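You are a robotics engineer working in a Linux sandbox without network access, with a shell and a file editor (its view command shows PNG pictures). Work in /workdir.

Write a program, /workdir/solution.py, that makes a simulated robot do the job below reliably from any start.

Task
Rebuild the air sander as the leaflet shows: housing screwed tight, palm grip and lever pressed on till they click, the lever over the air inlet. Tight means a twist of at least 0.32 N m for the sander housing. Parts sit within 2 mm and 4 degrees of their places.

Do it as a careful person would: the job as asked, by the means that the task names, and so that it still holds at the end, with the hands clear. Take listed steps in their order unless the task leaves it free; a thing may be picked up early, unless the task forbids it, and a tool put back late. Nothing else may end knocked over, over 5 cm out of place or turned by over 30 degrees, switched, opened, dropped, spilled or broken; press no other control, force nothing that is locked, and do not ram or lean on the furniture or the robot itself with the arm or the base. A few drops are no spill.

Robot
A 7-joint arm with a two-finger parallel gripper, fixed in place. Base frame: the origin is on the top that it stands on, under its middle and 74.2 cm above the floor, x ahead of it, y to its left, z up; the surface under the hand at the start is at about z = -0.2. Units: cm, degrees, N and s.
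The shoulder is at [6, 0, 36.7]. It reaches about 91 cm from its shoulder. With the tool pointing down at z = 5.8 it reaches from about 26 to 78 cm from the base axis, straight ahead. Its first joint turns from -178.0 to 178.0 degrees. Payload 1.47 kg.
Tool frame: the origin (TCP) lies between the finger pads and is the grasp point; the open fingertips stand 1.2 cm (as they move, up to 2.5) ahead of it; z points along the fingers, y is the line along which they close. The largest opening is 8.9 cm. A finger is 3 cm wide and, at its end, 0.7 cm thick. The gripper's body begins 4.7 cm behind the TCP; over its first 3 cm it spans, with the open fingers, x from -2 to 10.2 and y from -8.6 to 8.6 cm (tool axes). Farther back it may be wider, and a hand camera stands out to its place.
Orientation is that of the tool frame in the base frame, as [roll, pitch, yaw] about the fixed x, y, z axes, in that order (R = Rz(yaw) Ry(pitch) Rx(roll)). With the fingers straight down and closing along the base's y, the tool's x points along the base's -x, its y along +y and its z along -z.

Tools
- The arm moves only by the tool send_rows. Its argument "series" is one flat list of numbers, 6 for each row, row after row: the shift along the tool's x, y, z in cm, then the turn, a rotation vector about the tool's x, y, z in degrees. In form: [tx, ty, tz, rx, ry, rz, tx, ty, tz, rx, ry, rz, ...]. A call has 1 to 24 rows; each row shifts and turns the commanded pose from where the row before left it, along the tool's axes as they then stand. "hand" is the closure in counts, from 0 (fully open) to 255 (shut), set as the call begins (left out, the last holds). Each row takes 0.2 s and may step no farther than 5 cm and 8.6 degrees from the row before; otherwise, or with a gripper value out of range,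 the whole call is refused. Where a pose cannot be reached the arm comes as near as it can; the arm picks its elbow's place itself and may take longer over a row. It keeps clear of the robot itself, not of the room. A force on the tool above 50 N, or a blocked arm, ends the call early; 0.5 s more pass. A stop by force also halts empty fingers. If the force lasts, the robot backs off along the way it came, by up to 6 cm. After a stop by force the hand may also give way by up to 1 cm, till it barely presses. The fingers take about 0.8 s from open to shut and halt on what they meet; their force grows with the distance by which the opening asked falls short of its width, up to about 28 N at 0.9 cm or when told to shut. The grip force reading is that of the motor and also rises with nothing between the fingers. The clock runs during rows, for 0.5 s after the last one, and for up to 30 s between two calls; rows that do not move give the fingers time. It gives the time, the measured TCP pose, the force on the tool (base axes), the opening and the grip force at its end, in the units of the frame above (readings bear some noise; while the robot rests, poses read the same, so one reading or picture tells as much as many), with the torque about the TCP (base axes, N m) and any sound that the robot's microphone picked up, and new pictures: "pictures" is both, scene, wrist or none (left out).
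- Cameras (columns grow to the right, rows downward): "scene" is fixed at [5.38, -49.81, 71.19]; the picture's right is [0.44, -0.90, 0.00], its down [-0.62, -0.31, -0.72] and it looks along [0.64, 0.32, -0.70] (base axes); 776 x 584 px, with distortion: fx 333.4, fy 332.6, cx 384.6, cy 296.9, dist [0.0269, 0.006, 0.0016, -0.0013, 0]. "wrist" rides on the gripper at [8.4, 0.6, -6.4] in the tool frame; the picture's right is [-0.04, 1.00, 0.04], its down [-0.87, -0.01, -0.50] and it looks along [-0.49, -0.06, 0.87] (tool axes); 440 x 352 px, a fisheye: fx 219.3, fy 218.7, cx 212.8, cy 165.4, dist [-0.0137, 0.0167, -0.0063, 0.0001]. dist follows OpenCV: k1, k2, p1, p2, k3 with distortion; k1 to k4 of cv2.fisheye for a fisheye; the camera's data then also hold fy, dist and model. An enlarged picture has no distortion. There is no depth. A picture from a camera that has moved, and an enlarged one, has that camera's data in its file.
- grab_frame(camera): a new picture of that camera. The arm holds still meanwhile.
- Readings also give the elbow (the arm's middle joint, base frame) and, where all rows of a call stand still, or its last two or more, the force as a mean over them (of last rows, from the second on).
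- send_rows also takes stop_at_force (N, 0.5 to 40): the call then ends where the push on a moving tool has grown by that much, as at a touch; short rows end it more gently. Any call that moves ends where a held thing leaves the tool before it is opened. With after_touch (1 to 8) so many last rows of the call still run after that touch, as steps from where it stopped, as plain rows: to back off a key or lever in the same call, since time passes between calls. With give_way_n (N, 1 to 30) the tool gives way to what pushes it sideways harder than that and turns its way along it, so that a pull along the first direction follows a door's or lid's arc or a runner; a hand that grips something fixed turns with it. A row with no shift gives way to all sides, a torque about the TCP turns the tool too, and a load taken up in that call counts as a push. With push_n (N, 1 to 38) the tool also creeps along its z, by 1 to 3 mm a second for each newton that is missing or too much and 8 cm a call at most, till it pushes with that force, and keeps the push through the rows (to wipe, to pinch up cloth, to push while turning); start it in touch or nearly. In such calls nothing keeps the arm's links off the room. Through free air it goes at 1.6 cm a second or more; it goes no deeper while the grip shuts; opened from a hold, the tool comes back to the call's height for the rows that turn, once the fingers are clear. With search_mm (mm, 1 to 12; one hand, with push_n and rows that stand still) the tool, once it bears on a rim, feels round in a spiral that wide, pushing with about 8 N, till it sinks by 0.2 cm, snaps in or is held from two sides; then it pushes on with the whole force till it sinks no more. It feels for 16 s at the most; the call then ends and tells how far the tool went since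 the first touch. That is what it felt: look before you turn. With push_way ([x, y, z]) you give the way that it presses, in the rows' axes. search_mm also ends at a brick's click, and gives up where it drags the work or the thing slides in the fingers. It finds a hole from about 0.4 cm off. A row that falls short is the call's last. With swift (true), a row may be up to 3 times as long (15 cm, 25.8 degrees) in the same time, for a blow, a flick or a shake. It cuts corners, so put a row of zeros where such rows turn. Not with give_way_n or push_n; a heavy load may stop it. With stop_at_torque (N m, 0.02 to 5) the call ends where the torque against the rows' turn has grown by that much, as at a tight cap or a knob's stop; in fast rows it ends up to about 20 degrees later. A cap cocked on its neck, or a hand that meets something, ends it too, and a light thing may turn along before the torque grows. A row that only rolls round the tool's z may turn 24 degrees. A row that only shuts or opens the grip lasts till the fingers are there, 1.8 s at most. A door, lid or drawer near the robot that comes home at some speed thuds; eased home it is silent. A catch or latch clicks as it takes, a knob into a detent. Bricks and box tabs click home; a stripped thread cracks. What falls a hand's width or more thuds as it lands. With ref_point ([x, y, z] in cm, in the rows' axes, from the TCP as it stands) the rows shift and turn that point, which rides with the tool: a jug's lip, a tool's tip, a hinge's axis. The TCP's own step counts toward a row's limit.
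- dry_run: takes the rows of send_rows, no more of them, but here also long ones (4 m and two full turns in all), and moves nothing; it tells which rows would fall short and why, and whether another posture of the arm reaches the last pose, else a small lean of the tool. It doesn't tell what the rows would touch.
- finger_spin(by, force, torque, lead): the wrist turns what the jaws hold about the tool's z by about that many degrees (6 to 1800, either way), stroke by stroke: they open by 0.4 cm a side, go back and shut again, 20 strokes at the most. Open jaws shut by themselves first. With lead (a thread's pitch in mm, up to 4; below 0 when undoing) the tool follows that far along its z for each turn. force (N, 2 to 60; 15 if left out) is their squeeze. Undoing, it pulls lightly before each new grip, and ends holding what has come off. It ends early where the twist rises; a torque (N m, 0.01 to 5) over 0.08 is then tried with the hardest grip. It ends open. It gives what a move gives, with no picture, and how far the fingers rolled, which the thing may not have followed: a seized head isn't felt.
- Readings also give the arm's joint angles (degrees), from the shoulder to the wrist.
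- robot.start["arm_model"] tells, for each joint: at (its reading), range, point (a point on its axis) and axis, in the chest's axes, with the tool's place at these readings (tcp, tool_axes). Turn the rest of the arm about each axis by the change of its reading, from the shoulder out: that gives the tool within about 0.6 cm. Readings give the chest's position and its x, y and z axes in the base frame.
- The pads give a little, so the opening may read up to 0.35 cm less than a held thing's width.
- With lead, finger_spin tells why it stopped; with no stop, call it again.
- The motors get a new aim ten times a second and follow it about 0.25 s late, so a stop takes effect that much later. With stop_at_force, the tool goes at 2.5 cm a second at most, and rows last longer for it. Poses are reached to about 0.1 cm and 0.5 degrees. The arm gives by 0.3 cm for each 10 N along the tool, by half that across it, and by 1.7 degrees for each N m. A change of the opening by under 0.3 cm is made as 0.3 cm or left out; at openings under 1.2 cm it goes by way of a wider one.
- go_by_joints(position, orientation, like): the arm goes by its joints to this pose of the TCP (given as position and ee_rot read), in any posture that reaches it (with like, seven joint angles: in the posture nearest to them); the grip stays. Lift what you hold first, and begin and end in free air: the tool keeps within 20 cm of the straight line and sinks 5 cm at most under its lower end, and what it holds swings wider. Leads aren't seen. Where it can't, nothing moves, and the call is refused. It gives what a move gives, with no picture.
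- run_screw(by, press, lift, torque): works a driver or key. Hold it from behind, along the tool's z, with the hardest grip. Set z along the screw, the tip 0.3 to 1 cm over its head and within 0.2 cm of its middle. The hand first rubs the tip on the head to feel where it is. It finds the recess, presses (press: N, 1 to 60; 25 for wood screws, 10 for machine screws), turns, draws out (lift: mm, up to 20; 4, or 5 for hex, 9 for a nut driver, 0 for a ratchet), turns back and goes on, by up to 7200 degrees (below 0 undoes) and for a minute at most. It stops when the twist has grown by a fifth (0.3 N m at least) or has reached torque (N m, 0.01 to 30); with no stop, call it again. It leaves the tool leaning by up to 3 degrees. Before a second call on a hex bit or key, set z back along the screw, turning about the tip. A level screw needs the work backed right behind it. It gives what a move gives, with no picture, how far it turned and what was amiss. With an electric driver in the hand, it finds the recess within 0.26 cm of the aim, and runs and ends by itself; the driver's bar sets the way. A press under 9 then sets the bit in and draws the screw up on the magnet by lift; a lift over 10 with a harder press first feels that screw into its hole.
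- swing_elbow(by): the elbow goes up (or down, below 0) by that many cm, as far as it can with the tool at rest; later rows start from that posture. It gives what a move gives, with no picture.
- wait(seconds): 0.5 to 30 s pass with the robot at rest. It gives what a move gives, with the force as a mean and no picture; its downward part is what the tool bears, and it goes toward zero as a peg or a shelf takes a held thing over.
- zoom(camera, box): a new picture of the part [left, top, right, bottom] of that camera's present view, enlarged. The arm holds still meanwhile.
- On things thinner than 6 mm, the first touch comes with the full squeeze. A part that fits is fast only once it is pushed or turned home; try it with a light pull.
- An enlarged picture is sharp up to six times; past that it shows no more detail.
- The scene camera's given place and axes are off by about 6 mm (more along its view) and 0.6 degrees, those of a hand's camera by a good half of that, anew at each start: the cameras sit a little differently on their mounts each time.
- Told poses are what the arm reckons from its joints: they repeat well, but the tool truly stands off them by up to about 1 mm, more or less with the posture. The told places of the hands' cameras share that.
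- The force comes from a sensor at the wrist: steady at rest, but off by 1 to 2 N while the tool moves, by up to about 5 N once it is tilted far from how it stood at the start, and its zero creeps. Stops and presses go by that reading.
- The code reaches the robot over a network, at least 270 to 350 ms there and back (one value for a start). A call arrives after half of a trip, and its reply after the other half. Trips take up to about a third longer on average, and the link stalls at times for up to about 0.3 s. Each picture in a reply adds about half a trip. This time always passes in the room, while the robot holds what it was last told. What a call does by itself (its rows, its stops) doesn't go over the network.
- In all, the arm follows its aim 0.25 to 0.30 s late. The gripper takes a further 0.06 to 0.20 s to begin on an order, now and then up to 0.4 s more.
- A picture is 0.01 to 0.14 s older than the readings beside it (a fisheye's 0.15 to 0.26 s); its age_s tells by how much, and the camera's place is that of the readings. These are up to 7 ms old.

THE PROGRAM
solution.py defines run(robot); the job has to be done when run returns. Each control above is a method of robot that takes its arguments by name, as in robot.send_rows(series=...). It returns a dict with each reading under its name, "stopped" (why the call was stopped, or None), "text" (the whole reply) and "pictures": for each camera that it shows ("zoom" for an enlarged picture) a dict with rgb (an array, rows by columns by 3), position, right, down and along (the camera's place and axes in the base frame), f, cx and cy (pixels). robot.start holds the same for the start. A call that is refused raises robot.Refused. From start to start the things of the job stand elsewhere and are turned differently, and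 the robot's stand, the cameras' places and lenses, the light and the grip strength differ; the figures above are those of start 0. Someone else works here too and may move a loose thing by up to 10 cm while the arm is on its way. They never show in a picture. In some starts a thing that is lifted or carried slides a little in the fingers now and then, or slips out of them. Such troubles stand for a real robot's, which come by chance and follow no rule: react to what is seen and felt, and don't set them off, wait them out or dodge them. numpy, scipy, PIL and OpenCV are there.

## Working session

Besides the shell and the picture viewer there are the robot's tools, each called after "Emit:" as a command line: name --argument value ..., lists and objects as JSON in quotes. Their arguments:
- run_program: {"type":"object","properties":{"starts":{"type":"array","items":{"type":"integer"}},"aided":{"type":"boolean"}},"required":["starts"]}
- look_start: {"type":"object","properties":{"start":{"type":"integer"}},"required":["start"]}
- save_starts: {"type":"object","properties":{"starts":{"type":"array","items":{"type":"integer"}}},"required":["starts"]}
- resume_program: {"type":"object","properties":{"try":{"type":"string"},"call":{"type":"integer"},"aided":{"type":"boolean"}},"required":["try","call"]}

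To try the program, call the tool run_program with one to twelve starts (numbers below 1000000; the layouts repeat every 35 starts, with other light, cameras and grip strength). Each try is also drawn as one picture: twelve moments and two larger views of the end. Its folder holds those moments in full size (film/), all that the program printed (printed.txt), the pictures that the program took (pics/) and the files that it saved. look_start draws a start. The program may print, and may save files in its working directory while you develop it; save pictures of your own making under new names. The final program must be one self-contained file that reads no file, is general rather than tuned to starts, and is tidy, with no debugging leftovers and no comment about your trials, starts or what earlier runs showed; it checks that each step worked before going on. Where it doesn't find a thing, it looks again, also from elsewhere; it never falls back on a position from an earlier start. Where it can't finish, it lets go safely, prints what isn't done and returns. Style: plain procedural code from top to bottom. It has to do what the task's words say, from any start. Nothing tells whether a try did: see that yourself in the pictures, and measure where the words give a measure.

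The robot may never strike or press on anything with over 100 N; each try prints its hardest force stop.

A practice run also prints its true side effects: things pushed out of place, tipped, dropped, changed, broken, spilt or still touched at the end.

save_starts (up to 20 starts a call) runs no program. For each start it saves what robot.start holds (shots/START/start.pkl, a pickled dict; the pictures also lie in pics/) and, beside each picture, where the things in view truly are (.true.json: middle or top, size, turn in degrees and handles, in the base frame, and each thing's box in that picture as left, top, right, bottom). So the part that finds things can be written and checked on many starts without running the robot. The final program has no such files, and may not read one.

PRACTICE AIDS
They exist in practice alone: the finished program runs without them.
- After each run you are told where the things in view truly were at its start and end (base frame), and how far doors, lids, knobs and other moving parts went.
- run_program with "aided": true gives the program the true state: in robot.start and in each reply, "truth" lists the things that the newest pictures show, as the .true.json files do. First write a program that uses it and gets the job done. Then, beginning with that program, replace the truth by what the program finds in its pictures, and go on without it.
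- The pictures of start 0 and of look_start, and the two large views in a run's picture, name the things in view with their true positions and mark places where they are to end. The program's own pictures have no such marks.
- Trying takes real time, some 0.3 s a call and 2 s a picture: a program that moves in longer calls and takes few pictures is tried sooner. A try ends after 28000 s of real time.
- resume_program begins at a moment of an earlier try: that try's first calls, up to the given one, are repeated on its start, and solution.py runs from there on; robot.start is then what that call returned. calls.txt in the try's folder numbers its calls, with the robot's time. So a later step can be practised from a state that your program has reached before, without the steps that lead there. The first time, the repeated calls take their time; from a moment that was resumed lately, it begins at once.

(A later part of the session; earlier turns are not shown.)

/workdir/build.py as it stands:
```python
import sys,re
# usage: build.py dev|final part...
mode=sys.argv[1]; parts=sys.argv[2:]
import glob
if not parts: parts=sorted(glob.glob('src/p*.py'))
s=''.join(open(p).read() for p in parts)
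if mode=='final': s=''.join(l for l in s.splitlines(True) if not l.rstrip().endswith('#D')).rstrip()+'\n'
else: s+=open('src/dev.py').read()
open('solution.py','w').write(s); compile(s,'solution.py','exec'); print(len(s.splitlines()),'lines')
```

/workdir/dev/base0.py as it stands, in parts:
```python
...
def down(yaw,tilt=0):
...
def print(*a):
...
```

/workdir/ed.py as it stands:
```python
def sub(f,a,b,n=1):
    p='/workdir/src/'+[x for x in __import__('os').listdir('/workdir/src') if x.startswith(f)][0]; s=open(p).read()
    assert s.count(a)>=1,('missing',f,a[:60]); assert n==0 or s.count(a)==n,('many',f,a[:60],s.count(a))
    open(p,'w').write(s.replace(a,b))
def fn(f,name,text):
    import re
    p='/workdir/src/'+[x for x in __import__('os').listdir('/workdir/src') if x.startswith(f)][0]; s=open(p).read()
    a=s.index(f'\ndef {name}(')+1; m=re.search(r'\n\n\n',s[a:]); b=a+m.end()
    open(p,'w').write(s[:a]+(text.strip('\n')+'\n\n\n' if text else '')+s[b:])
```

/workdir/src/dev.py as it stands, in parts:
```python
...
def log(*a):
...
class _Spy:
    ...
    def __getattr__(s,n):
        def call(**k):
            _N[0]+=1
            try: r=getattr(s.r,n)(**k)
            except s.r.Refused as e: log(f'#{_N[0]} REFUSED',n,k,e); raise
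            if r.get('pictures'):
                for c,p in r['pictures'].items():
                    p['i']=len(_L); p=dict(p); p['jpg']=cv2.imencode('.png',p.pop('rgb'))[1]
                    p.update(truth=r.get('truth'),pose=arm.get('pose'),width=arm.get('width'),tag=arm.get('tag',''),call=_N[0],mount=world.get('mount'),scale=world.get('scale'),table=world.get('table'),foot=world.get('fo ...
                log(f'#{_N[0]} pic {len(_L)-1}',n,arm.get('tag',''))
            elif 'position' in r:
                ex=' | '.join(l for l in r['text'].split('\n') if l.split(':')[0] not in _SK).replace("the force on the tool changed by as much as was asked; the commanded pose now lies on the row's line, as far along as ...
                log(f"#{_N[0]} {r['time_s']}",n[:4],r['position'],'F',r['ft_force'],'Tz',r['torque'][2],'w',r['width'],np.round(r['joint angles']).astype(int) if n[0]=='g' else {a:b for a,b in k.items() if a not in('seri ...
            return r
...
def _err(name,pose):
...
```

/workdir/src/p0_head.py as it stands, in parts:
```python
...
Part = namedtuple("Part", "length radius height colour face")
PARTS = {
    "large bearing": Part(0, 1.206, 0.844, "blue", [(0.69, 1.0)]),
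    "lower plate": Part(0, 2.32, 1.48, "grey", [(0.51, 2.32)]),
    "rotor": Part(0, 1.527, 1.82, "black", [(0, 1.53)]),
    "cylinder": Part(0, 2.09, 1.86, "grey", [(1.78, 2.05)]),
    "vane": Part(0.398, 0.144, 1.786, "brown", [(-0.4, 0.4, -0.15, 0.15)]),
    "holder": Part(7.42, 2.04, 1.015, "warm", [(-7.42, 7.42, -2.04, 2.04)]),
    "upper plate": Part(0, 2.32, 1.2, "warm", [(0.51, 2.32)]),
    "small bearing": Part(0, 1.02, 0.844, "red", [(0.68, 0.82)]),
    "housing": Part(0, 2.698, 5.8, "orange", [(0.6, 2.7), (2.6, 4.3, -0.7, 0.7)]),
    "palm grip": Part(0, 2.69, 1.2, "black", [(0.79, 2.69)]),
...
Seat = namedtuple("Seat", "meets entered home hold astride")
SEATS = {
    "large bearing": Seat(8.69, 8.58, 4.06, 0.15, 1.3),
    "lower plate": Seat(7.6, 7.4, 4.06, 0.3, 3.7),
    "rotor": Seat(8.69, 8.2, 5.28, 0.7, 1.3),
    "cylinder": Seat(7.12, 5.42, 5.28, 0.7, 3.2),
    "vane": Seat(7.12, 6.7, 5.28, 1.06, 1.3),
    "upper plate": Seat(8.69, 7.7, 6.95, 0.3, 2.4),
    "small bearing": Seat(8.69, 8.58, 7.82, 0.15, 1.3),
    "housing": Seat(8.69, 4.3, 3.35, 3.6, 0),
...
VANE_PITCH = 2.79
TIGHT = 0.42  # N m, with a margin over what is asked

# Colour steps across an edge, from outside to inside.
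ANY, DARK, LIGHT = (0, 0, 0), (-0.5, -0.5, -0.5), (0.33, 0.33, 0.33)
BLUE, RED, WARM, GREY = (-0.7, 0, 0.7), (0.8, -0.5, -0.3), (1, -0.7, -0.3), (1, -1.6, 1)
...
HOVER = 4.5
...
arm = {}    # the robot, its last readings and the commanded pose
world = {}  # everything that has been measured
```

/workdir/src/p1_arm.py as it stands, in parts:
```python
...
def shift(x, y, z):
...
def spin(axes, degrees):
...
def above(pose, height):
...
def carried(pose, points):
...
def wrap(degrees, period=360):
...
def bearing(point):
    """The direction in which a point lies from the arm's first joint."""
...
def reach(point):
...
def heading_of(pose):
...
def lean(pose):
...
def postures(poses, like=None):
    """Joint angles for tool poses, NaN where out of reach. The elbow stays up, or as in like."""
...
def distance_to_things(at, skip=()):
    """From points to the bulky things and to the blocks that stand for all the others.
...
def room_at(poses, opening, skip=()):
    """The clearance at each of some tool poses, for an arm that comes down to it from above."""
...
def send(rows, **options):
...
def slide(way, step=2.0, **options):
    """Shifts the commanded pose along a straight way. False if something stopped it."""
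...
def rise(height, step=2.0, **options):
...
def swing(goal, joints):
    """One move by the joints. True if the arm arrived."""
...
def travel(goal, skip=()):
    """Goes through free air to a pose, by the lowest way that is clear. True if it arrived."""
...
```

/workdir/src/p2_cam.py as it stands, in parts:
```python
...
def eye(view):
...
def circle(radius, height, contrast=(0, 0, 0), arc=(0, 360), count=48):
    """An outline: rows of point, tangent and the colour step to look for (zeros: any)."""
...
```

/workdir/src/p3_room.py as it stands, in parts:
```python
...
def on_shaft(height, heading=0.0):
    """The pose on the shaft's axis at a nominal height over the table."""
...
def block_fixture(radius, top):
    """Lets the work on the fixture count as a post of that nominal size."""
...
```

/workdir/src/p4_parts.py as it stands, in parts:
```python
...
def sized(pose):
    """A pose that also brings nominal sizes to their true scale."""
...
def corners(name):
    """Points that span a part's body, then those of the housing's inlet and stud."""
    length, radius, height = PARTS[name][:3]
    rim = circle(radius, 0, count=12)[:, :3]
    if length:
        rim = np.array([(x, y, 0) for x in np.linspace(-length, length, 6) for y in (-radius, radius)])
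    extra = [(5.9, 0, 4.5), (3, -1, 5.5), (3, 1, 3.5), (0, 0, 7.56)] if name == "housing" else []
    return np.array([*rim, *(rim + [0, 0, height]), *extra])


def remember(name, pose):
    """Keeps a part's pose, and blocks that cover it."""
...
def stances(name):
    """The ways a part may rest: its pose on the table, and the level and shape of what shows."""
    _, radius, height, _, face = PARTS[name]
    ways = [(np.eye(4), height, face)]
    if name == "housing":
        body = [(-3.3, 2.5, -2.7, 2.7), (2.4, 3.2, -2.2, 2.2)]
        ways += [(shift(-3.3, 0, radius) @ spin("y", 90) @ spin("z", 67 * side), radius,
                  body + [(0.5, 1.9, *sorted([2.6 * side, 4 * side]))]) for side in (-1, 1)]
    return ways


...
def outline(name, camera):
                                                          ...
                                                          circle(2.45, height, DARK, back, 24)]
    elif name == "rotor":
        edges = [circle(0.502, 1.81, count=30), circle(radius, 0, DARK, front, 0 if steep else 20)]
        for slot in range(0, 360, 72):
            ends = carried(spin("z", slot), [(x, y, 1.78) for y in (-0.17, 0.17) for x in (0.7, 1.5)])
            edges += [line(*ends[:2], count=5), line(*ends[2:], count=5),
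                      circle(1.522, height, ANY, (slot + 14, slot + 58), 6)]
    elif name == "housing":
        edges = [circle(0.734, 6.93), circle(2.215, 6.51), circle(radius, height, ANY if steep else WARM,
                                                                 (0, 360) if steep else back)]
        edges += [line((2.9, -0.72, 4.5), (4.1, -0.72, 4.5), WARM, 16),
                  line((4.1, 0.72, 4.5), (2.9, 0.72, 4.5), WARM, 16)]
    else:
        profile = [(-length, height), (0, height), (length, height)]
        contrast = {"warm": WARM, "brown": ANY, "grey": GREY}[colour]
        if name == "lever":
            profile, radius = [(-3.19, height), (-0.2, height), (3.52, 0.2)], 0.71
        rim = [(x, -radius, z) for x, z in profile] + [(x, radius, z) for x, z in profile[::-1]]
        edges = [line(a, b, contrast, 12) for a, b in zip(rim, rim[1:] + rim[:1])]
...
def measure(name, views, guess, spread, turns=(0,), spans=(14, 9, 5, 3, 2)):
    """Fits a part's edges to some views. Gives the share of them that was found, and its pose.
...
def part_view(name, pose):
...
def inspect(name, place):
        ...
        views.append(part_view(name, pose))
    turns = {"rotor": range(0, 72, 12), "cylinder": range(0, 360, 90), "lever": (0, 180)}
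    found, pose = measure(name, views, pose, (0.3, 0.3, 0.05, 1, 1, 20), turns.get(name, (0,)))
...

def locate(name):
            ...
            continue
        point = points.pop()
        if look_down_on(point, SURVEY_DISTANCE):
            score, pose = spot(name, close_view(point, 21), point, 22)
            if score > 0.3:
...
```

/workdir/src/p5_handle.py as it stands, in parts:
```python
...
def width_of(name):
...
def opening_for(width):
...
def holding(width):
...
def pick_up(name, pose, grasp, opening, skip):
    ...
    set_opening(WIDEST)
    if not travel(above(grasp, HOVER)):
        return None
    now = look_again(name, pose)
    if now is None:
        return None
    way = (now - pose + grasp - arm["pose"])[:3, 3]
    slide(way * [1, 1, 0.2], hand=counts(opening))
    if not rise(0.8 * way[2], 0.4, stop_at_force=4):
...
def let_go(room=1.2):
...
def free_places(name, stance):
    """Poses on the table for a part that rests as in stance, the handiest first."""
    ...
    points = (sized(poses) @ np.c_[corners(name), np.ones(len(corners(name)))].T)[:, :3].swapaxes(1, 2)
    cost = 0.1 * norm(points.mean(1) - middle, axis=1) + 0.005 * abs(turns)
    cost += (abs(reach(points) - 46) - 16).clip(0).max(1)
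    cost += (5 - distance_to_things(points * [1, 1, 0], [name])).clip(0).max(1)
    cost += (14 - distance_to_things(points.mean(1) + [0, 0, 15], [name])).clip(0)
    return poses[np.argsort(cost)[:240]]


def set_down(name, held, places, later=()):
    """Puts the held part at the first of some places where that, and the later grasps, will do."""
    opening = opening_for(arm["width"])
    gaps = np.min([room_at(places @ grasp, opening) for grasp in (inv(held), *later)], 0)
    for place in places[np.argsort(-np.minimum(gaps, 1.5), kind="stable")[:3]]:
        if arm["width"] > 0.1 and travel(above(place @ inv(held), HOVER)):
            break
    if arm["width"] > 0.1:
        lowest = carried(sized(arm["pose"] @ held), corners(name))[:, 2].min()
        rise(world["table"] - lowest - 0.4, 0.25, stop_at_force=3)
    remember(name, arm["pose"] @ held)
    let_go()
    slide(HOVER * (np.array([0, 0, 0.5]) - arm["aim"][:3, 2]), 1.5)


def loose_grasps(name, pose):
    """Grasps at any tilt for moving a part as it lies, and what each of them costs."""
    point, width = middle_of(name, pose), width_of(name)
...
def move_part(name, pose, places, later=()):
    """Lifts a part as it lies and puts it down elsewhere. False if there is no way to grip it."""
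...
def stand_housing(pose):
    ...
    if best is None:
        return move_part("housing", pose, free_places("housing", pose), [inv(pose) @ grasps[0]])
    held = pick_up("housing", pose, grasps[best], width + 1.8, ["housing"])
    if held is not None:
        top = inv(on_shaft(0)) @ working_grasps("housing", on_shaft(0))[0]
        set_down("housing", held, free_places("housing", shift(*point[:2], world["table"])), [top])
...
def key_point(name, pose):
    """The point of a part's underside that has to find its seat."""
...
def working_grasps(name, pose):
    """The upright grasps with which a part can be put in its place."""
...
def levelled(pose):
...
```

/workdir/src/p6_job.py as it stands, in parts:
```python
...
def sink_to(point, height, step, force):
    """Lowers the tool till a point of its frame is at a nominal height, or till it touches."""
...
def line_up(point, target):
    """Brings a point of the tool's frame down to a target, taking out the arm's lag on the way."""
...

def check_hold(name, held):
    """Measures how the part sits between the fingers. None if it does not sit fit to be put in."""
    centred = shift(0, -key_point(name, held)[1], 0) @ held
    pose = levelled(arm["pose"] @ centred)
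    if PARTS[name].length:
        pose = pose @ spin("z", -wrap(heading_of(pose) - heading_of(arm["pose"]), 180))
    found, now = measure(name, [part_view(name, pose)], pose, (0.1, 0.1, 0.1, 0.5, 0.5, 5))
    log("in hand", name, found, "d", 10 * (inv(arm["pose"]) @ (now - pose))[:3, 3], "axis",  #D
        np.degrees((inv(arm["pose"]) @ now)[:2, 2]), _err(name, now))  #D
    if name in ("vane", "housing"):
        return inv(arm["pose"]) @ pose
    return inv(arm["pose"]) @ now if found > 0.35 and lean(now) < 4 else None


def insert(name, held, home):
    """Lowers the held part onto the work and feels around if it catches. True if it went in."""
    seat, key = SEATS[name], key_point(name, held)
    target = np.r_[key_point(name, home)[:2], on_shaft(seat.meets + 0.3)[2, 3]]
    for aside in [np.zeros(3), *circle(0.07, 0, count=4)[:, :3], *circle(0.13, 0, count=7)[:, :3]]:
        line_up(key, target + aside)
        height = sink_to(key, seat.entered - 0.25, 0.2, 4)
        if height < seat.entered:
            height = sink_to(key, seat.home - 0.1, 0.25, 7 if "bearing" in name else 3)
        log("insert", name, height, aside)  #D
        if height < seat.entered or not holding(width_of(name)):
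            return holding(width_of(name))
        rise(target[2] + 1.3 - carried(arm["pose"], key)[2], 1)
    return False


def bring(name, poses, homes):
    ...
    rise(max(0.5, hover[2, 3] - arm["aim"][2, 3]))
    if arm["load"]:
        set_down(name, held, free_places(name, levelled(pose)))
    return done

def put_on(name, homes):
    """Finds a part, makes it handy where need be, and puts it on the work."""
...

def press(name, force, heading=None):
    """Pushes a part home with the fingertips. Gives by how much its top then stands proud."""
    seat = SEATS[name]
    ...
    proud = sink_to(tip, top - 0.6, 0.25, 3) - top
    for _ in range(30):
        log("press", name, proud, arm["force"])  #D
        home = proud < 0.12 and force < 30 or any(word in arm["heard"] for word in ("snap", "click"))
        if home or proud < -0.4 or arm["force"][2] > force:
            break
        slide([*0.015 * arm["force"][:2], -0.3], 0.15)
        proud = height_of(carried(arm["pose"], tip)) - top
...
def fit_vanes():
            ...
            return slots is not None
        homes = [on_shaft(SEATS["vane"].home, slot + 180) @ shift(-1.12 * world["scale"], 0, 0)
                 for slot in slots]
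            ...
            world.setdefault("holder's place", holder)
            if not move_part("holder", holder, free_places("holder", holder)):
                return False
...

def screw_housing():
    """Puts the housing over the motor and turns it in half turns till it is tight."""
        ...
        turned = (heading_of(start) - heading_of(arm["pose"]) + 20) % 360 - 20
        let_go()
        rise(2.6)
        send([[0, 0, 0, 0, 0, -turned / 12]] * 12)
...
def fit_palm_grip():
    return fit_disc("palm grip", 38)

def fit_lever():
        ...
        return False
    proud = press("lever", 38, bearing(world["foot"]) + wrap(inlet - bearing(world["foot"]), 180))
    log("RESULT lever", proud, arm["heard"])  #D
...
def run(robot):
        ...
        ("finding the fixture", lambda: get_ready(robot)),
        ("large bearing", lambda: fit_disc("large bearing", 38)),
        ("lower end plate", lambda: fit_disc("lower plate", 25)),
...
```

```bash
cd /workdir && grep -n -B7 -A1 -m1 'stops so far' runs/026_start177/log.txt | cut -c1-330; grep -A12 'insert housing' runs/026_start177/log.txt | cut -c1-130; grep push_n runs/026_start177/log.txt | cut -c1-400 | tail -2;  grep -A30 'move holder' runs/026_start209/log.txt | grep -v go_b| cut -c1-150 | head -20; python3 dev/show.py 177 fit:check_hold 6 260; cp v/a.png v/b.png; python3 dev/show.py 209 last6 6 260; cp v/a.png v/c.png; python3 dev/show.py 177 last6 6 260; python3 -c "
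import cv2,numpy as np
cv2.imwrite('v/a.png',np.vstack([cv2.imread(f'v/{n}.png') for n in 'bca']))"
```

```text
187-press large bearing -0.029 [-1.2  0.9 23.3]
188-#130 204.0 send [49.86, -26.26, 7.64] F [-4.0, 2.3, 30.1] Tz 0.010 w 1.320  
189-press large bearing -0.039 [-4.   2.3 30.1]
190-#131 205.5 send [49.86, -26.25, 7.64] F [-5.4, 2.2, 35.4] Tz 0.020 w 1.350  
191-press large bearing -0.039 [-5.4  2.2 35.4]
192-#132 206.9 send [49.86, -26.25, 7.63] F [-6.7, 3.4, 41.2] Tz 0.020 w 1.350  
193-press large bearing -0.048 [-6.7  3.4 41.2]
194:#133 208.4 send [49.77, -26.19, 7.66] F [-0.7, 0.1, 2.6] Tz -0.010 w 1.320  stops so far: 1, the hardest at 50 N | stopped in row 3: the force on the tool passed its limit at 50 N (the readings are from after the stop); the commanded pose is now the measured one
195-RESULT large bearing -0.048 
insert housing 3.770 [0. 0. 0.]
#568 920.7 send [49.91, -26.27, 9.96] F [0.7, 0.1, 1.1] Tz -0.010 w 6.730 {'hand': 63} stops so far: 1, the hardest at 50 N
#569 922.4 send [49.88, -26.23, 17.08] F [0.3, 0.1, 0.7] Tz -0.020 w 6.730  stops so far: 1, the hardest at 50 N
#570 923.7 go_b [49.92, -26.25, 12.67] F [0.5, 0.5, 0.8] Tz -0.010 w 6.730 [-32  26   1 119   0  35 -90] stops so far: 1, the hard
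#571 925.8 send [49.92, -26.28, 10.0] F [0.7, 0.1, 0.6] Tz -0.010 w 6.730 {'stop_at_force': 8} stops so far: 1, the hardest at 50 
#572 927.6 send [49.91, -26.27, 10.03] F [0.2, 0.2, 0.7] Tz -0.010 w 5.680 {'hand': 255} stops so far: 1, the hardest at 50 N
#573 934.1 send [49.93, -26.27, 9.99] F [-0.3, 0.8, 3.5] Tz 0.070 w 5.680 {'push_n': 4, 'stop_at_torque': 0.15} stops so far: 1, t
stroke 3.827 0.070
#574 936.0 send [49.91, -26.24, 9.88] F [0.4, 0.1, 0.8] Tz -0.010 w 6.930 {'hand': 57} stops so far: 1, the hardest at 50 N
#575 937.3 send [49.9, -26.21, 12.5] F [0.7, 0.3, 0.5] Tz -0.010 w 6.930  stops so far: 1, the hardest at 50 N
#576 940.5 send [49.92, -26.24, 12.49] F [0.6, 0.0, 0.8] Tz -0.010 w 6.930  stops so far: 1, the hardest at 50 N
#577 941.7 go_b [49.93, -26.28, 12.6] F [0.2, 0.1, 0.7] Tz -0.020 w 6.930 [-30  26  -1 119   1  35 -90] stops so far: 1, the harde
#578 943.8 send [49.95, -26.26, 10.04] F [0.6, 0.2, 0.8] Tz -0.010 w 6.930 {'stop_at_force': 8} stops so far: 1, the hardest at 50
#601 1014.0 send [49.94, -26.24, 10.01] F [-0.5, 1.1, 3.8] Tz 0.060 w 5.680 {'push_n': 4, 'stop_at_torque': 0.15} stops so far: 1, the hardest at 50 N
#608 1029.2 send [49.91, -26.25, 9.91] F [0.6, 0.7, 1.9] Tz -0.270 w 5.680 {'push_n': 4, 'stop_at_torque': 0.15} stops so far: 1, the hardest at 50 N | stopped in row 11: the torque grew by the amount asked; the commanded pose is now the measured one
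move holder cost 0.000 opening 6.808
travel [ 58.722 -41.377   6.909] ends [6.919 4.394] gap 2.000 via 0
#414 657.4 wait [58.74, -41.34, 6.9] F [-0.3, -0.8, -0.4] Tz 0.010 w 8.880  
#415 pic 72 zoom vanes
again holder 0.977
#416 659.2 send [58.69, -41.38, 6.05] F [-0.3, -0.8, -0.6] Tz 0.010 w 6.810 {'hand': 60} 
#417 661.8 send [58.69, -41.42, 2.38] F [-0.3, -0.6, -0.7] Tz 0.010 w 6.810 {'stop_at_force': 4} 
#418 664.1 send [58.68, -41.41, 2.4] F [-0.3, -0.7, -0.7] Tz 0.010 w 4.210 {'hand': 255} 
#419 665.6 send [58.67, -41.37, 3.64] F [-0.3, -0.6, -1.1] Tz 0.010 w 4.210  
#420 667.3 send [58.68, -41.38, 6.91] F [-0.1, -0.8, -1.2] Tz 0.000 w 4.210  
travel [ 32.034 -46.693   6.9  ] ends [4.775 5.778] gap 2.000 via 0
#422 674.3 send [32.04, -46.72, 2.41] F [-0.2, -0.7, -0.2] Tz 0.000 w 4.210 {'stop_at_force': 3} stopped in row 20: TOUCH
#423 676.2 send [32.04, -46.72, 2.4] F [-0.3, -0.8, -0.6] Tz 0.010 w 5.450 {'hand': 100} 
#424 678.1 send [32.03, -46.61, 9.13] F [-0.1, -0.8, -0.8] Tz 0.000 w 5.450  
#425 679.8 send [32.05, -46.65, 9.15] F [-0.1, -0.9, -0.8] Tz 0.000 w 8.830 {'hand': 0} 
travel [ 37.124 -29.798  15.619] ends [6.256 6.867] gap 2.000 via 0
#427 684.6 wait [37.15, -29.8, 15.6] F [-0.3, -0.7, -0.4] Tz 0.030 w 8.830  
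#428 pic 73 zoom vanes
slots 0.709 59.280 [0.179 0.51  0.   ] [ 0.747  0.76   0.768  0.733 -0.091]
travel [ 29.631 -40.921  22.235] ends [ 6.857 10.569] gap 2.000 via 0
```

View /workdir/v/a.png

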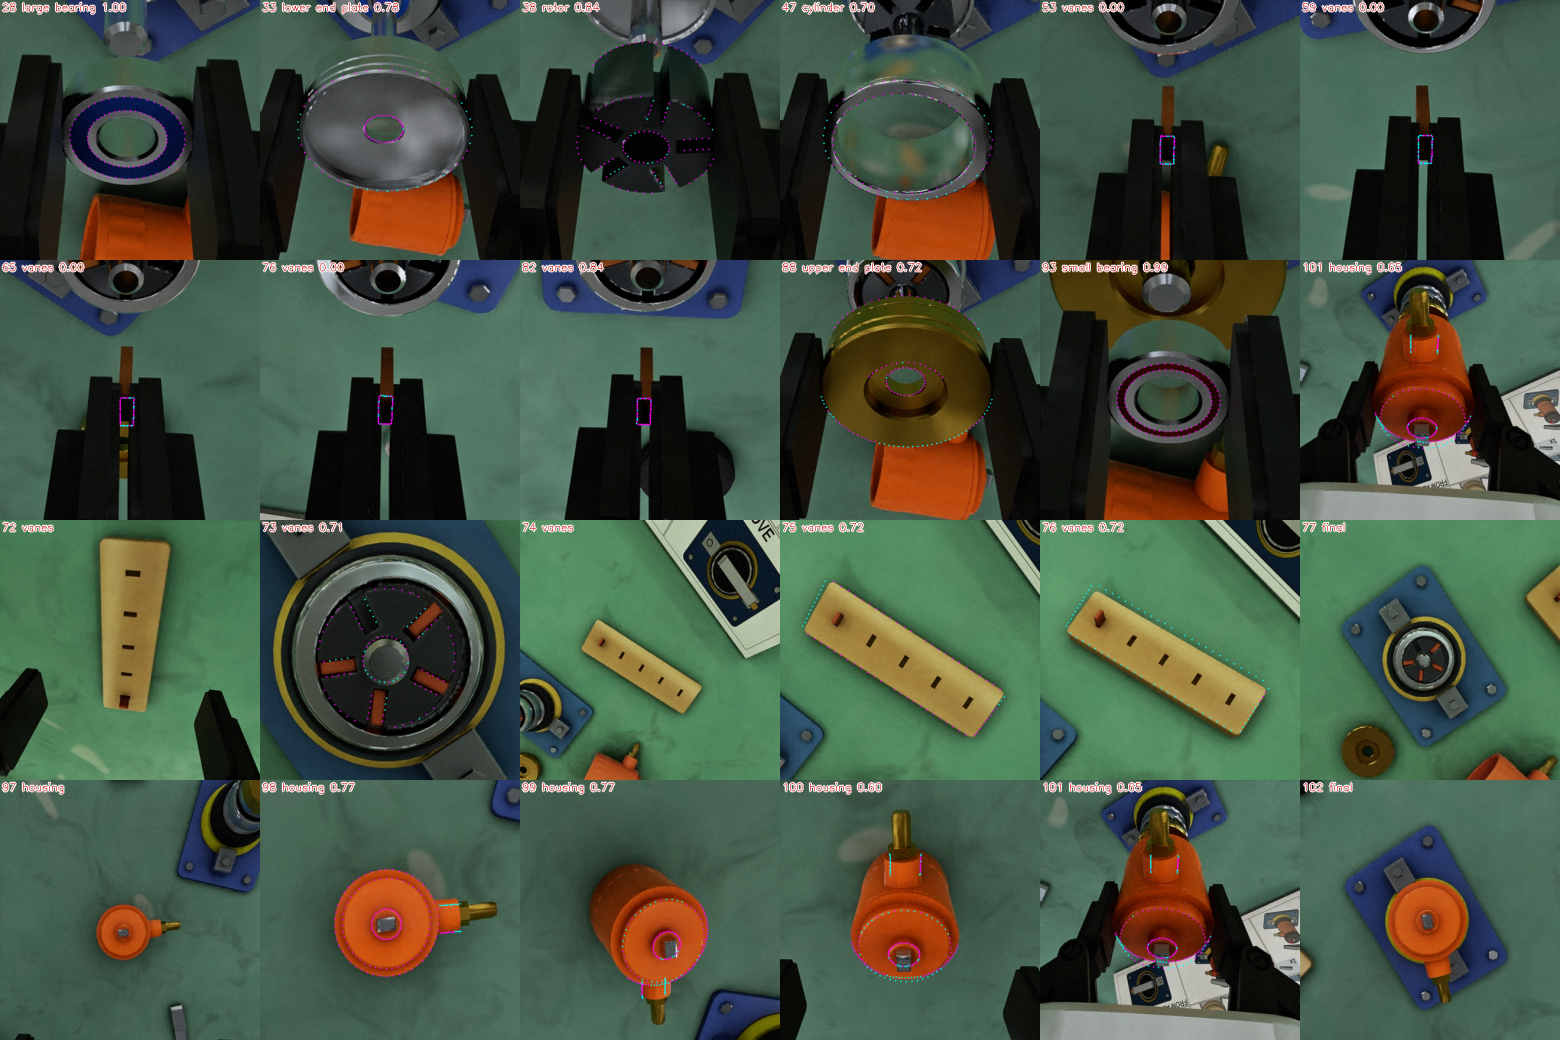

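```bash
cd /workdir && python3 - <<'E'
from ed import *
sub('p0','Part(0, 2.698, 5.8,','Part(0, 2.698, 7.56,')
sub('p0','Seat(8.69, 7.7, 6.95','Seat(8.69, 7.7, 6.88'); sub('p0','8.58, 7.82','8.58, 7.64')
sub('p0','TIGHT = 0.42  # N m, with a margin over what is asked','TIGHT, AMPLY_TIGHT = 0.32, 0.44  # N m')
sub('p4',', (3, 1, 3.5), (0, 0, 7.56)]',', (3, 1, 3.5)]'); sub('p4',"inlet and stud.","inlet.")
sub('p4','ways = [(np.eye(4), height, face)]','ways = [(np.eye(4), 5.8 if name == "housing" else height, face)]')
sub('p4','''        edges = [circle(0.734, 6.93), circle(2.215, 6.51), circle(radius, height, ANY if steep else WARM,
                                                                 (0, 360) if steep else back)]
''','''        edges = [circle(0.734, 6.93), circle(radius, 0, WARM, front, 0 if steep else 24),
                 circle(radius, 5.7, WARM, (0, 360) if steep else back)]
''')
sub('p4','"lever": (0, 180)}','"holder": (-4, 0, 4),\n             "lever": (-3, 3, 177, 183)}')
fn('p6','check_hold','''
def check_hold(name, held):
    """Measures how the part sits between the fingers. None if it does not sit fit to be put in."""
    pose = levelled(arm["pose"] @ shift(0, -key_point(name, held)[1], 0) @ held)
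    if PARTS[name].length:
        pose = pose @ spin("z", -wrap(heading_of(pose) - heading_of(arm["pose"]), 180))
    if name in ("vane", "housing"):
        part_view(name, pose); log("in hand", name, _err(name, pose))  #D
        return inv(arm["pose"]) @ pose
    found, now = measure(name, [part_view(name, pose)], pose, (0.1, 0.1, 0.1, 0.5, 0.5, 5))
    log("in hand", name, found, "d", np.round(10 * (inv(arm["pose"]) @ (now - pose))[:3, 3], 1), "axis",  #D
        np.degrees((inv(arm["pose"]) @ now)[:2, 2]).round(1), _err(name, now))  #D
    return inv(arm["pose"]) @ now if found > 0.35 and lean(now) < 4 else None
''')
fn('p6','insert','''
def insert(name, held, home):
    """Lowers the held part onto the work and feels around if it catches. True if it went in."""
    seat, key = SEATS[name], key_point(name, held)
    target = np.r_[key_point(name, home)[:2], on_shaft(seat.meets + 0.3)[2, 3]]
    for aside in FEELING:
        line_up(key, target + arm["aim"][:3, :2] @ aside)
        height = sink_to(key, seat.entered - 0.25, 0.2, 4)
        if height < seat.entered:
            height = sink_to(key, seat.home - 0.1, 0.25, 7 if "bearing" in name else 3)
        log("insert", name, height, aside)  #D
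        if height < seat.entered or not holding(width_of(name)):
            return holding(width_of(name))
        rise(target[2] + 1.3 - carried(arm["pose"], key)[2], 1)
    return False
''')
sub('p0','''# Colour steps''','''# Where a part that catches is tried next, along and across the fingers' width.
FEELING = [(0, 0), (0.08, 0), (-0.08, 0), (0, 0.07), (0, -0.07), (0.16, 0), (-0.16, 0),
           (0.09, 0.09), (0.09, -0.09), (-0.09, 0.09), (-0.09, -0.09)]

# Colour steps''')
sub('p6','''    for _ in range(30):
        log("press", name, proud, arm["force"])  #D
        home = proud < 0.12 and force < 30 or any(word in arm["heard"] for word in ("snap", "click"))
        if home or proud < -0.4 or arm["force"][2] > force:
            break
''','''    for _ in range(32):
        log("press", name, proud, arm["force"])  #D
        if clicked() or proud < -0.4 or arm["force"][2] > (force if proud < 0.12 else 37):
            break
''')
sub('p6','''def press(name, force, heading=None):
    """Pushes a part home with the fingertips. Gives by how much its top then stands proud."""''','''def clicked():
    return "snap" in arm["heard"] or "click" in arm["heard"]


def press(name, force, heading=None):
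    """Pushes a part with the fingertips till it clicks, or bears that force at home.

    Gives by how much its top then stands proud.
    """''')
for n in ('"lower plate"','"rotor"','"cylinder"','"upper plate"'): sub('p6',n+', 25',n+', -5')
sub('p6','bearing", 38','bearing", 28',2); sub('p6','grip", 38','grip", 37'); sub('p6','"lever", 38','"lever", 37')
fn('p6','screw_housing','''
def turn_housing(height):
    """Grips the housing, turns it by up to half a turn and lets go. Gives the greatest twist felt."""
    hover = above(working_grasps("housing", on_shaft(height, bearing(world["foot"]) - 90))[0], 2.8)
    if not swing(hover, postures([hover])[0]):
        return None
    if not slide((above(hover, -2.8) - arm["pose"])[:3, 3], 0.5, stop_at_force=8):
        return None
    idle = arm["twist"]
    send(np.zeros((3, 6)), hand=255)
    tightening = send([[0, 0, 0, 0, 0, 7.5]] * 24, push_n=4, stop_at_torque=0.15)["stopped"]
    twist = arm["twist"] - idle
    for _ in range(18):
        if not (tightening or twist > 0.12) or twist > AMPLY_TIGHT:
            break
        send([[0, 0, 0, 0, 0, 2], np.zeros(6)])
        twist = max(twist, arm["twist"] - idle)
    turned = (heading_of(hover) - heading_of(arm["pose"]) + 20) % 360 - 20
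    log("stroke", turned, twist, tightening)  #D
    let_go()
    rise(2.8)
    send([[0, 0, 0, 0, 0, -turned / 12]] * 12)
    return twist


def screw_housing():
    """Puts the housing over the motor and turns it till it is tight and down."""
    if not put_on("housing", [on_shaft(SEATS["housing"].home, turn) for turn in range(0, 360, 2)]):
        return False
    block_fixture(6, 11.5)
    for stroke in range(14):
        twist = turn_housing(max(3.85 - 0.075 * stroke, SEATS["housing"].home))
        if twist is None or twist > 0.15:
            break
    rise(5)
    proud = press("housing", -5)  #D
    log("RESULT housing", proud, twist)  #D
    return twist is not None and twist > TIGHT and abs(proud) < 0.2
''')
fn('p5','set_down','''
def set_down(name, held, places, later=()):
    """Puts the held part at the first of some places with room for that, and for a later grasp."""
    opening = opening_for(arm["width"])
    gaps = room_at(places @ inv(held), opening)
    for grasps in later:
        gaps = np.minimum(gaps, np.max([room_at(places @ grasp, opening) for grasp in grasps], 0))
    for place in places[np.argsort(-np.minimum(gaps, 1.5), kind="stable")[:3]]:
        if arm["width"] > 0.1 and travel(above(place @ inv(held), HOVER)):
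            break
    if arm["width"] > 0.1:
        lowest = carried(sized(arm["pose"] @ held), corners(name))[:, 2].min()
        rise(world["table"] - lowest - 0.4, 0.25, stop_at_force=3)
    remember(name, arm["pose"] @ held)
    let_go()
    slide(HOVER * (np.array([0, 0, 0.5]) - arm["aim"][:3, 2]), 1.5)
''')
sub('p5','[inv(pose) @ grasps[0]])','[inv(pose) @ grasps])')
sub('p5','working_grasps("housing", on_shaft(0))[0]','working_grasps("housing", on_shaft(0))[:2]')
sub('p5','''    cost = 0.1 * norm(points.mean(1) - middle, axis=1) + 0.005 * abs(turns)
    cost += (abs(reach(points) - 46) - 16).clip(0).max(1)
    cost += (5 - distance''','''    cost = 0.2 * norm(points.mean(1) - middle, axis=1) + 0.005 * abs(turns)
    cost += (abs(reach(points) - 46) - 19).clip(0).max(1)
    cost += (3.5 - distance''')
sub('p5','''    return poses[np.argsort(cost)[:240]]''','''    cost[gaps < 1] = np.inf
    return poses[np.argsort(cost)[:320]]''')
sub('p5','''    cost += (3.5 - distance_to_things(points * [1, 1, 0], [name])).clip(0).max(1)
''','''    gaps = distance_to_things(points * [1, 1, 0], [name]).min(1)
    cost += (3.5 - gaps).clip(0)
''')
sub('p6','''            if not move_part("holder", holder, free_places("holder", holder)):''','''            grasps = [inv(holder) @ working_grasps("vane", pose)[0] for pose in poses]
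            if not move_part("holder", holder, free_places("holder", holder), [grasps[:2], grasps[-2:]]):''')
sub('p6','shift(-1.12 * world','shift(-1.11 * world')
sub('dev','''.replace("the force on''','''.replace("stops so far: 1, the hardest at 50 N","").replace("the force on''')
E
python3 build.py dev
cat > dev/sum.py <<'E'
import sys,glob,re
# one block per try of a run: compact event list
for d in sorted(glob.glob(f'/workdir/runs/{sys.argv[1]}_*')):
    s=int(d.split('start')[1]); out=[]; ins=0
    try: lines=open(d+'/log.txt').read().splitlines()
    except OSError: continue
    for i,l in enumerate(lines):
        w=l.split()
        if l.startswith('====='): out.append('|'+''.join(x[0] for x in w[1:]).upper())
        elif l.startswith('insert'):
            if l.endswith('(0, 0)'): out.append('i')
            else: out[-1]+='+'
        elif l.startswith('move '): out.append('mv'+w[w.index('cost')+1].split('.')[0])
        elif l.startswith('RESULT'): m=re.search(r'(-?\d+\.\d+|inf)(.*)',l); out.append(f'={float(m[1]):.2f}'+m[2].replace(':','').rstrip())
        elif 'left the tool' in l: out.append('SLIP'+w[0])
        elif 'REFUSED' in l: out.append('REF'+w[0])
        elif 'passed its limit' in l: out.append('F50'+w[0])
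        elif 'heard' in l and 'snap' not in l: out.append('heard'+l.split('heard')[1][:12]+w[0])
        elif l.startswith('EV '): out.append(l[3:])
        elif l.startswith('Traceback'): out.append('CRASH '+[x for x in lines[i:] if x.strip()][-2])
    p=open(d+'/printed.txt').read().strip().split(',')[0]
    print(s,f'L{s%35}',p,' '.join(out).replace('|FTF ','').replace(' |','|'))
E
python3 - <<'E'
from ed import *
sub('p5','''    if now is None:
        return None
''','''    if now is None:
        log("EV gone")  #D
        return None
''')
sub('p5','''    let_go()
    rise(grasp''','''    log("EV nogrip")  #D
    let_go()
    rise(grasp''')
sub('p5','''    if not travel(above(grasp, HOVER)):
''','''    if not travel(above(grasp, HOVER)):
        log("EV noway")  #D
''')
sub('p6','''    if arm["load"]:
''','''    if arm["load"]:
        log("EV aside")  #D
''')
sub('p4','''        point = points.pop()
''','''        point = points.pop()
        log("EV s")  #D
''')
E
python3 build.py dev
```

```text
1448 lines
1453 lines
```

Emit:
run_program --starts '[210,211,213,214,215,216,217,218,219,220]' --aided true

```text
start 210: the program ran to its end; ended at 1019 s after 619 calls; force stops 0; side effects: none; picture: runs/027_start210/film.png
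truly, at the start (base frame, cm): large bearing middle [41.4, -14.1, 0.2], turned 55.0 degrees; lower end plate middle [57.4, -1.3, 0.5], turned 33.0 degrees; slotted rotor middle [58.3, -21.7, 0.7], turned -159.0 degrees; motor cylinder middle [23.9, 4.6, 0.7], turned 123.0 degrees; upper end plate middle [50.8, -3.8, 0.4], turned 165.0 degrees; small bearing middle [55.0, -26.3, 0.2], turned 3.0 degrees; sander housing middle [78.3, 1.1, 1.8], turned -5.0 degrees; palm grip middle [43.9, -37.5, 0.4], turned -58.0 degrees; throttle lever middle [69.5, -21.7, 0.3], turned 37.0 degrees; vane holder middle [32.6, -8.3, 0.3], turned -4.0 degrees
truly, at the end (base frame, cm): lower end plate middle [55.8, -13.6, 4.7], turned 94.0 degrees; slotted rotor middle [55.7, -13.6, 6.1], turned -47.0 degrees; motor cylinder middle [55.7, -13.6, 6.1], turned 99.0 degrees; upper end plate middle [55.8, -13.6, 7.4], turned 84.0 degrees; small bearing middle [55.8, -13.6, 8.0], turned 12.0 degrees; sander housing middle [78.3, 1.1, 1.8], turned -5.0 degrees; palm grip middle [43.9, -37.5, 0.4], turned -58.0 degrees; throttle lever middle [69.5, -21.7, 0.3], turned 37.0 degrees; vane holder middle [34.8, -7.6, 0.3], turned 63.0 degrees
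Not done: housing, palm grip, lever, putting the vane holder back

start 211: the program ran to its end; ended at 1353 s after 805 calls; force stops 0; side effects: none; picture: runs/027_start211/film.png
truly, at the start (base frame, cm): large bearing middle [36.2, -9.6, -0.4], turned -148.0 degrees; lower end plate middle [67.7, -24.7, 0.0], turned -16.0 degrees; slotted rotor middle [29.7, -13.2, 0.1], turned -84.0 degrees; motor cylinder middle [26.5, -38.0, 0.2], turned -26.0 degrees; upper end plate middle [64.1, -13.9, -0.2], turned -134.0 degrees; small bearing middle [44.0, -11.7, -0.4], turned 107.0 degrees; sander housing middle [50.7, -39.9, 1.3], turned -42.0 degrees; palm grip middle [75.4, -12.6, -0.2], turned -112.0 degrees; throttle lever middle [29.9, -21.8, -0.3], turned -180.0 degrees
truly, at the end (base frame, cm): sander housing middle [50.5, -23.3, 6.8], turned 143.0 degrees; palm grip middle [51.9, -24.3, 9.6], turned -123.0 degrees; throttle lever middle [50.7, -23.3, 10.8], turned 141.0 degrees; vane holder middle [36.8, -33.3, -0.3], turned 105.0 degrees
Not done: putting the vane holder back

start 213: the program ran to its end; ended at 1212 s after 713 calls; force stops 0; side effects: none; picture: runs/027_start213/film.png
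truly, at the start (base frame, cm): large bearing middle [69.4, -5.5, -0.2], turned 29.0 degrees; lower end plate middle [50.9, -0.2, 0.1], turned -72.0 degrees; slotted rotor middle [32.4, 0.6, 0.3], turned 115.0 degrees; motor cylinder middle [37.6, 8.1, 0.3], turned -8.0 degrees; upper end plate middle [69.5, 8.0, 0.0], turned 136.0 degrees; small bearing middle [50.7, 30.2, -0.2], turned 128.0 degrees; sander housing middle [62.0, 23.6, 1.5], turned -144.0 degrees; palm grip middle [31.7, 27.4, 0.0], turned 156.0 degrees; throttle lever middle [78.3, 22.5, -0.1], turned 5.0 degrees; vane holder middle [39.7, 18.8, -0.1], turned -9.0 degrees
truly, at the end (base frame, cm): sander housing middle [56.7, 12.4, 7.0], turned 144.0 degrees; palm grip middle [58.1, 11.4, 9.7], turned 76.0 degrees; throttle lever middle [56.8, 12.3, 11.0], turned 144.0 degrees; vane holder middle [39.7, 18.8, -0.1], turned -9.0 degrees; leaflet middle [58.3, 45.3, 12.6], turned 11.0 degrees
The sander is rebuilt.

start 214: the program ran to its end; ended at 890 s after 535 calls; force stops 0; side effects: none; picture: runs/027_start214/film.png
truly, at the start (base frame, cm): large bearing middle [65.3, 52.7, 0.3], turned 65.0 degrees; lower end plate middle [23.4, 30.8, 0.6], turned -16.0 degrees; slotted rotor middle [43.4, 40.7, 0.8], turned -148.0 degrees; motor cylinder middle [48.1, 46.7, 0.8], turned -12.0 degrees; rotor vane middle [24.0, 15.4, 1.2], turned -34.0 degrees; rotor vane middle [25.5, 18.0, 1.2], turned 150.0 degrees; rotor vane middle [26.9, 20.5, 1.2], turned -32.0 degrees; rotor vane middle [28.4, 23.1, 1.2], turned 154.0 degrees; rotor vane middle [29.9, 25.6, 1.2], turned 157.0 degrees; upper end plate middle [36.4, 30.9, 0.5], turned -38.0 degrees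; small bearing middle [53.9, 25.3, 0.3], turned 72.0 degrees; sander housing middle [76.6, 44.9, 2.0], turned -141.0 degrees; palm grip middle [44.0, 20.7, 0.5], turned 175.0 degrees; throttle lever middle [62.7, 39.0, 0.4], turned 49.0 degrees; vane holder middle [26.9, 20.5, 0.4], turned 60.0 degrees
truly, at the end (base frame, cm): lower end plate middle [47.9, 32.4, 5.0], turned -35.0 degrees; slotted rotor middle [47.8, 32.4, 6.4], turned 146.0 degrees; motor cylinder middle [47.8, 32.4, 6.4], turned -17.0 degrees; upper end plate middle [47.9, 32.4, 7.7], turned -150.0 degrees; small bearing middle [47.8, 32.4, 8.4], turned 112.0 degrees; sander housing middle [76.6, 44.9, 2.0], turned -141.0 degrees; palm grip middle [44.0, 20.7, 0.5], turned 175.0 degrees; throttle lever middle [62.7, 39.0, 0.4], turned 49.0 degrees; vane holder middle [29.9, 20.4, 0.4], turned 127.0 degrees
Not done: housing, palm grip, lever, putting the vane holder back

start 215: the program ran to its end; ended at 91 s after 65 calls; force stops 0; side effects: none; picture: runs/027_start215/film.png
truly, at the start (base frame, cm): large bearing middle [31.2, 43.4, -0.2], turned 136.0 degrees; lower end plate middle [48.0, 55.8, 0.2], turned -143.0 degrees; slotted rotor middle [55.7, 40.9, 0.3], turned -34.0 degrees; motor cylinder middle [29.2, 53.7, 0.4], turned 157.0 degrees; upper end plate middle [64.2, 23.3, 0.0], turned -17.0 degrees; small bearing middle [32.9, 15.8, -0.2], turned 133.0 degrees; sander housing middle [43.0, 45.5, 1.6], turned -70.0 degrees; palm grip middle [39.2, 20.9, 0.0], turned 100.0 degrees; throttle lever middle [66.8, 48.8, -0.1], turned 33.0 degrees; vane holder middle [20.7, 32.4, -0.1], turned 39.0 degrees; leaflet middle [23.4, 73.3, 11.9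], turned 44.0 degrees
truly, at the end (base frame, cm): large bearing middle [31.2, 43.4, -0.2], turned 136.0 degrees; lower end plate middle [48.0, 55.8, 0.2], turned -143.0 degrees; slotted rotor middle [55.7, 40.9, 0.3], turned -34.0 degrees; motor cylinder middle [29.2, 53.7, 0.4], turned 157.0 degrees; upper end plate middle [64.2, 23.3, 0.0], turned -17.0 degrees; small bearing middle [32.9, 15.8, -0.2], turned 133.0 degrees; sander housing middle [43.0, 45.5, 1.6], turned -70.0 degrees; palm grip middle [39.2, 20.9, 0.0], turned 100.0 degrees; throttle lever middle [66.8, 48.8, -0.1], turned 33.0 degrees; vane holder middle [20.7, 32.4, -0.1], turned 39.0 degrees
Not done: finding the fixture, large bearing, lower end plate, rotor, cylinder, vanes, upper end plate, small bearing, housing, palm grip, lever, putting the vane holder back

start 216: the program ran to its end; ended at 1181 s after 721 calls; force stops 0; side effects: none; picture: runs/027_start216/film.png
truly, at the start (base frame, cm): large bearing middle [53.9, 27.7, -0.3], turned 96.0 degrees; lower end plate middle [38.0, 53.5, 0.1], turned 121.0 degrees; slotted rotor middle [24.6, 15.9, 0.3], turned -170.0 degrees; motor cylinder middle [33.4, 40.6, 0.3], turned 145.0 degrees; upper end plate middle [38.4, 13.8, -0.1], turned 144.0 degrees; small bearing middle [39.4, 25.8, -0.3], turned -121.0 degrees; sander housing middle [54.2, 48.5, 1.4], turned 51.0 degrees; palm grip middle [78.3, 33.2, -0.1], turned 171.0 degrees; throttle lever middle [62.2, 41.3, -0.2], turned 17.0 degrees; vane holder middle [25.8, 28.0, -0.2], turned 69.0 degrees
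truly, at the end (base frame, cm): sander housing middle [43.1, 38.1, 6.8], turned 115.0 degrees; palm grip middle [43.8, 36.6, 9.6], turned -178.0 degrees; throttle lever middle [43.1, 38.0, 10.8], turned 116.0 degrees; vane holder middle [25.9, 28.1, -0.2], turned 69.0 degrees
The sander is rebuilt.

start 217: the program ran to its end; ended at 1586 s after 936 calls; force stops 0; side effects: none; picture: runs/027_start217/film.png
truly, at the start (base frame, cm): large bearing middle [40.9, 25.2, 0.4], turned -79.0 degrees; lower end plate middle [54.2, 42.5, 0.8], turned -130.0 degrees; slotted rotor middle [28.0, 47.9, 0.9], turned 140.0 degrees; motor cylinder middle [27.5, 21.2, 1.0], turned -98.0 degrees; rotor vane middle [18.6, 22.7, 1.3], turned 158.0 degrees; rotor vane middle [19.7, 25.3, 1.3], turned -24.0 degrees; rotor vane middle [20.9, 27.9, 1.3], turned -31.0 degrees; rotor vane middle [22.1, 30.5, 1.3], turned 150.0 degrees; rotor vane middle [23.3, 33.1, 1.3], turned 161.0 degrees; upper end plate middle [36.3, 49.8, 0.6], turned -158.0 degrees; small bearing middle [63.5, 46.8, 0.4], turned -78.0 degrees; sander housing middle [43.2, 62.7, 2.1], turned 163.0 degrees; palm grip middle [17.1, 48.4, 0.6], turned -122.0 degrees; throttle lever middle [54.9, 55.0, 0.5], turned 34.0 degrees; vane holder middle [20.9, 27.9, 0.5], turned 66.0 degrees
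truly, at the end (base frame, cm): sander housing middle [37.2, 35.6, 7.3], turned -79.0 degrees; palm grip middle [36.8, 37.3, 10.0], turned -142.0 degrees; throttle lever middle [37.2, 35.8, 11.2], turned -77.0 degrees; vane holder middle [20.9, 27.9, 0.5], turned 66.0 degrees
The sander is rebuilt.

start 218: the program ran to its end; ended at 109 s after 71 calls; force stops 0; side effects: none; picture: runs/027_start218/film.png
truly, at the start (base frame, cm): large bearing middle [58.5, 31.4, 0.4], turned 87.0 degrees; lower end plate middle [46.6, 19.7, 0.7], turned 155.0 degrees; slotted rotor middle [43.2, 44.8, 0.9], turned -25.0 degrees; motor cylinder middle [36.5, 22.1, 0.9], turned 11.0 degrees; rotor vane middle [15.6, 18.2, 1.3], turned 119.0 degrees; rotor vane middle [18.4, 19.5, 1.3], turned -71.0 degrees; rotor vane middle [21.1, 20.7, 1.3], turned -72.0 degrees; rotor vane middle [23.8, 22.0, 1.3], turned -62.0 degrees; upper end plate middle [31.3, 50.0, 0.5], turned -45.0 degrees; small bearing middle [19.9, 35.1, 0.4], turned -159.0 degrees; sander housing middle [48.2, 29.6, 2.1], turned -72.0 degrees; palm grip middle [66.9, 52.9, 0.5], turned -39.0 degrees; throttle lever middle [46.9, 52.5, 0.4], turned 55.0 degrees; vane holder middle [21.1, 20.7, 0.4], turned 25.0 degrees
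truly, at the end (base frame, cm): large bearing middle [58.5, 31.4, 0.4], turned 87.0 degrees; lower end plate middle [46.6, 19.7, 0.7], turned 155.0 degrees; slotted rotor middle [43.2, 44.8, 0.9], turned -25.0 degrees; motor cylinder middle [36.5, 22.1, 0.9], turned 11.0 degrees; upper end plate middle [31.3, 50.0, 0.5], turned -45.0 degrees; small bearing middle [19.9, 35.1, 0.4], turned -159.0 degrees; sander housing middle [48.2, 29.6, 2.1], turned -72.0 degrees; palm grip middle [66.9, 52.9, 0.5], turned -39.0 degrees; throttle lever middle [46.9, 52.5, 0.4], turned 55.0 degrees; vane holder middle [21.1, 20.7, 0.4], turned 25.0 degrees; leaflet middle [9.7, 53.6, 13.4], turned 47.0 degrees
Not done: finding the fixture, large bearing, lower end plate, rotor, cylinder, vanes, upper end plate, small bearing, housing, palm grip, lever, putting the vane holder back

start 219: the program ran to its end; ended at 1177 s after 715 calls; force stops 0; side effects: none; picture: runs/027_start219/film.png
truly, at the start (base frame, cm): large bearing middle [34.5, -13.8, 0.2], turned 117.0 degrees; lower end plate middle [44.0, 13.2, 0.5], turned -13.0 degrees; slotted rotor middle [40.5, -22.6, 0.7], turned -47.0 degrees; motor cylinder middle [51.9, -21.4, 0.7], turned 73.0 degrees; upper end plate middle [28.1, -5.8, 0.4], turned 117.0 degrees; small bearing middle [79.0, -12.6, 0.2], turned -72.0 degrees; sander housing middle [68.0, 2.8, 1.8], turned -124.0 degrees; palm grip middle [35.8, -6.5, 0.4], turned -107.0 degrees; throttle lever middle [68.0, -9.3, 0.3], turned 37.0 degrees
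truly, at the end (base frame, cm): lower end plate middle [50.2, -4.7, 4.7], turned -37.0 degrees; slotted rotor middle [50.1, -4.7, 6.1], turned -43.0 degrees; motor cylinder middle [50.2, -4.7, 6.1], turned 93.0 degrees; upper end plate middle [50.2, -4.7, 7.4], turned 138.0 degrees; small bearing middle [50.2, -4.7, 8.0], turned -65.0 degrees; sander housing middle [67.9, 2.4, 1.8], turned -121.0 degrees; palm grip middle [35.8, -6.5, 0.4], turned -107.0 degrees; throttle lever middle [68.0, -9.3, 0.3], turned 37.0 degrees; vane holder middle [35.1, 10.4, 0.3], turned -49.0 degrees; leaflet middle [55.2, 27.5, 13.2], turned -9.0 degrees
Not done: housing, palm grip, lever, putting the vane holder back

start 220: the program ran to its end; ended at 1509 s after 947 calls; force stops 0; side effects: none; picture: runs/027_start220/film.png
truly, at the start (base frame, cm): large bearing middle [39.2, 57.3, 0.3], turned -28.0 degrees; lower end plate middle [44.6, 69.2, 0.6], turned -168.0 degrees; slotted rotor middle [26.5, 18.5, 0.8], turned 126.0 degrees; motor cylinder middle [66.4, 54.9, 0.8], turned -154.0 degrees; upper end plate middle [49.7, 36.7, 0.5], turned -83.0 degrees; small bearing middle [22.8, 24.3, 0.3], turned 150.0 degrees; sander housing middle [68.4, 37.4, 2.1], turned -70.0 degrees; palm grip middle [48.5, 50.9, 0.5], turned -174.0 degrees; throttle lever middle [47.7, 57.7, 0.4], turned 14.0 degrees; leaflet middle [15.4, 54.9, 13.1], turned 49.0 degrees; vane holder middle [21.4, 38.8, 0.4], turned 58.0 degrees; tool oil bottle middle [-22.6, 31.2, 9.7], turned 13.0 degrees
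truly, at the end (base frame, cm): sander housing middle [39.0, 44.6, 7.7], turned 86.0 degrees; palm grip middle [38.9, 42.8, 10.5], turned -124.0 degrees; throttle lever middle [39.0, 44.5, 11.7], turned 84.0 degrees; leaflet middle [15.4, 54.9, 13.1], turned 49.0 degrees; vane holder middle [21.4, 38.8, 0.4], turned 58.0 degrees
The sander is rebuilt.
```

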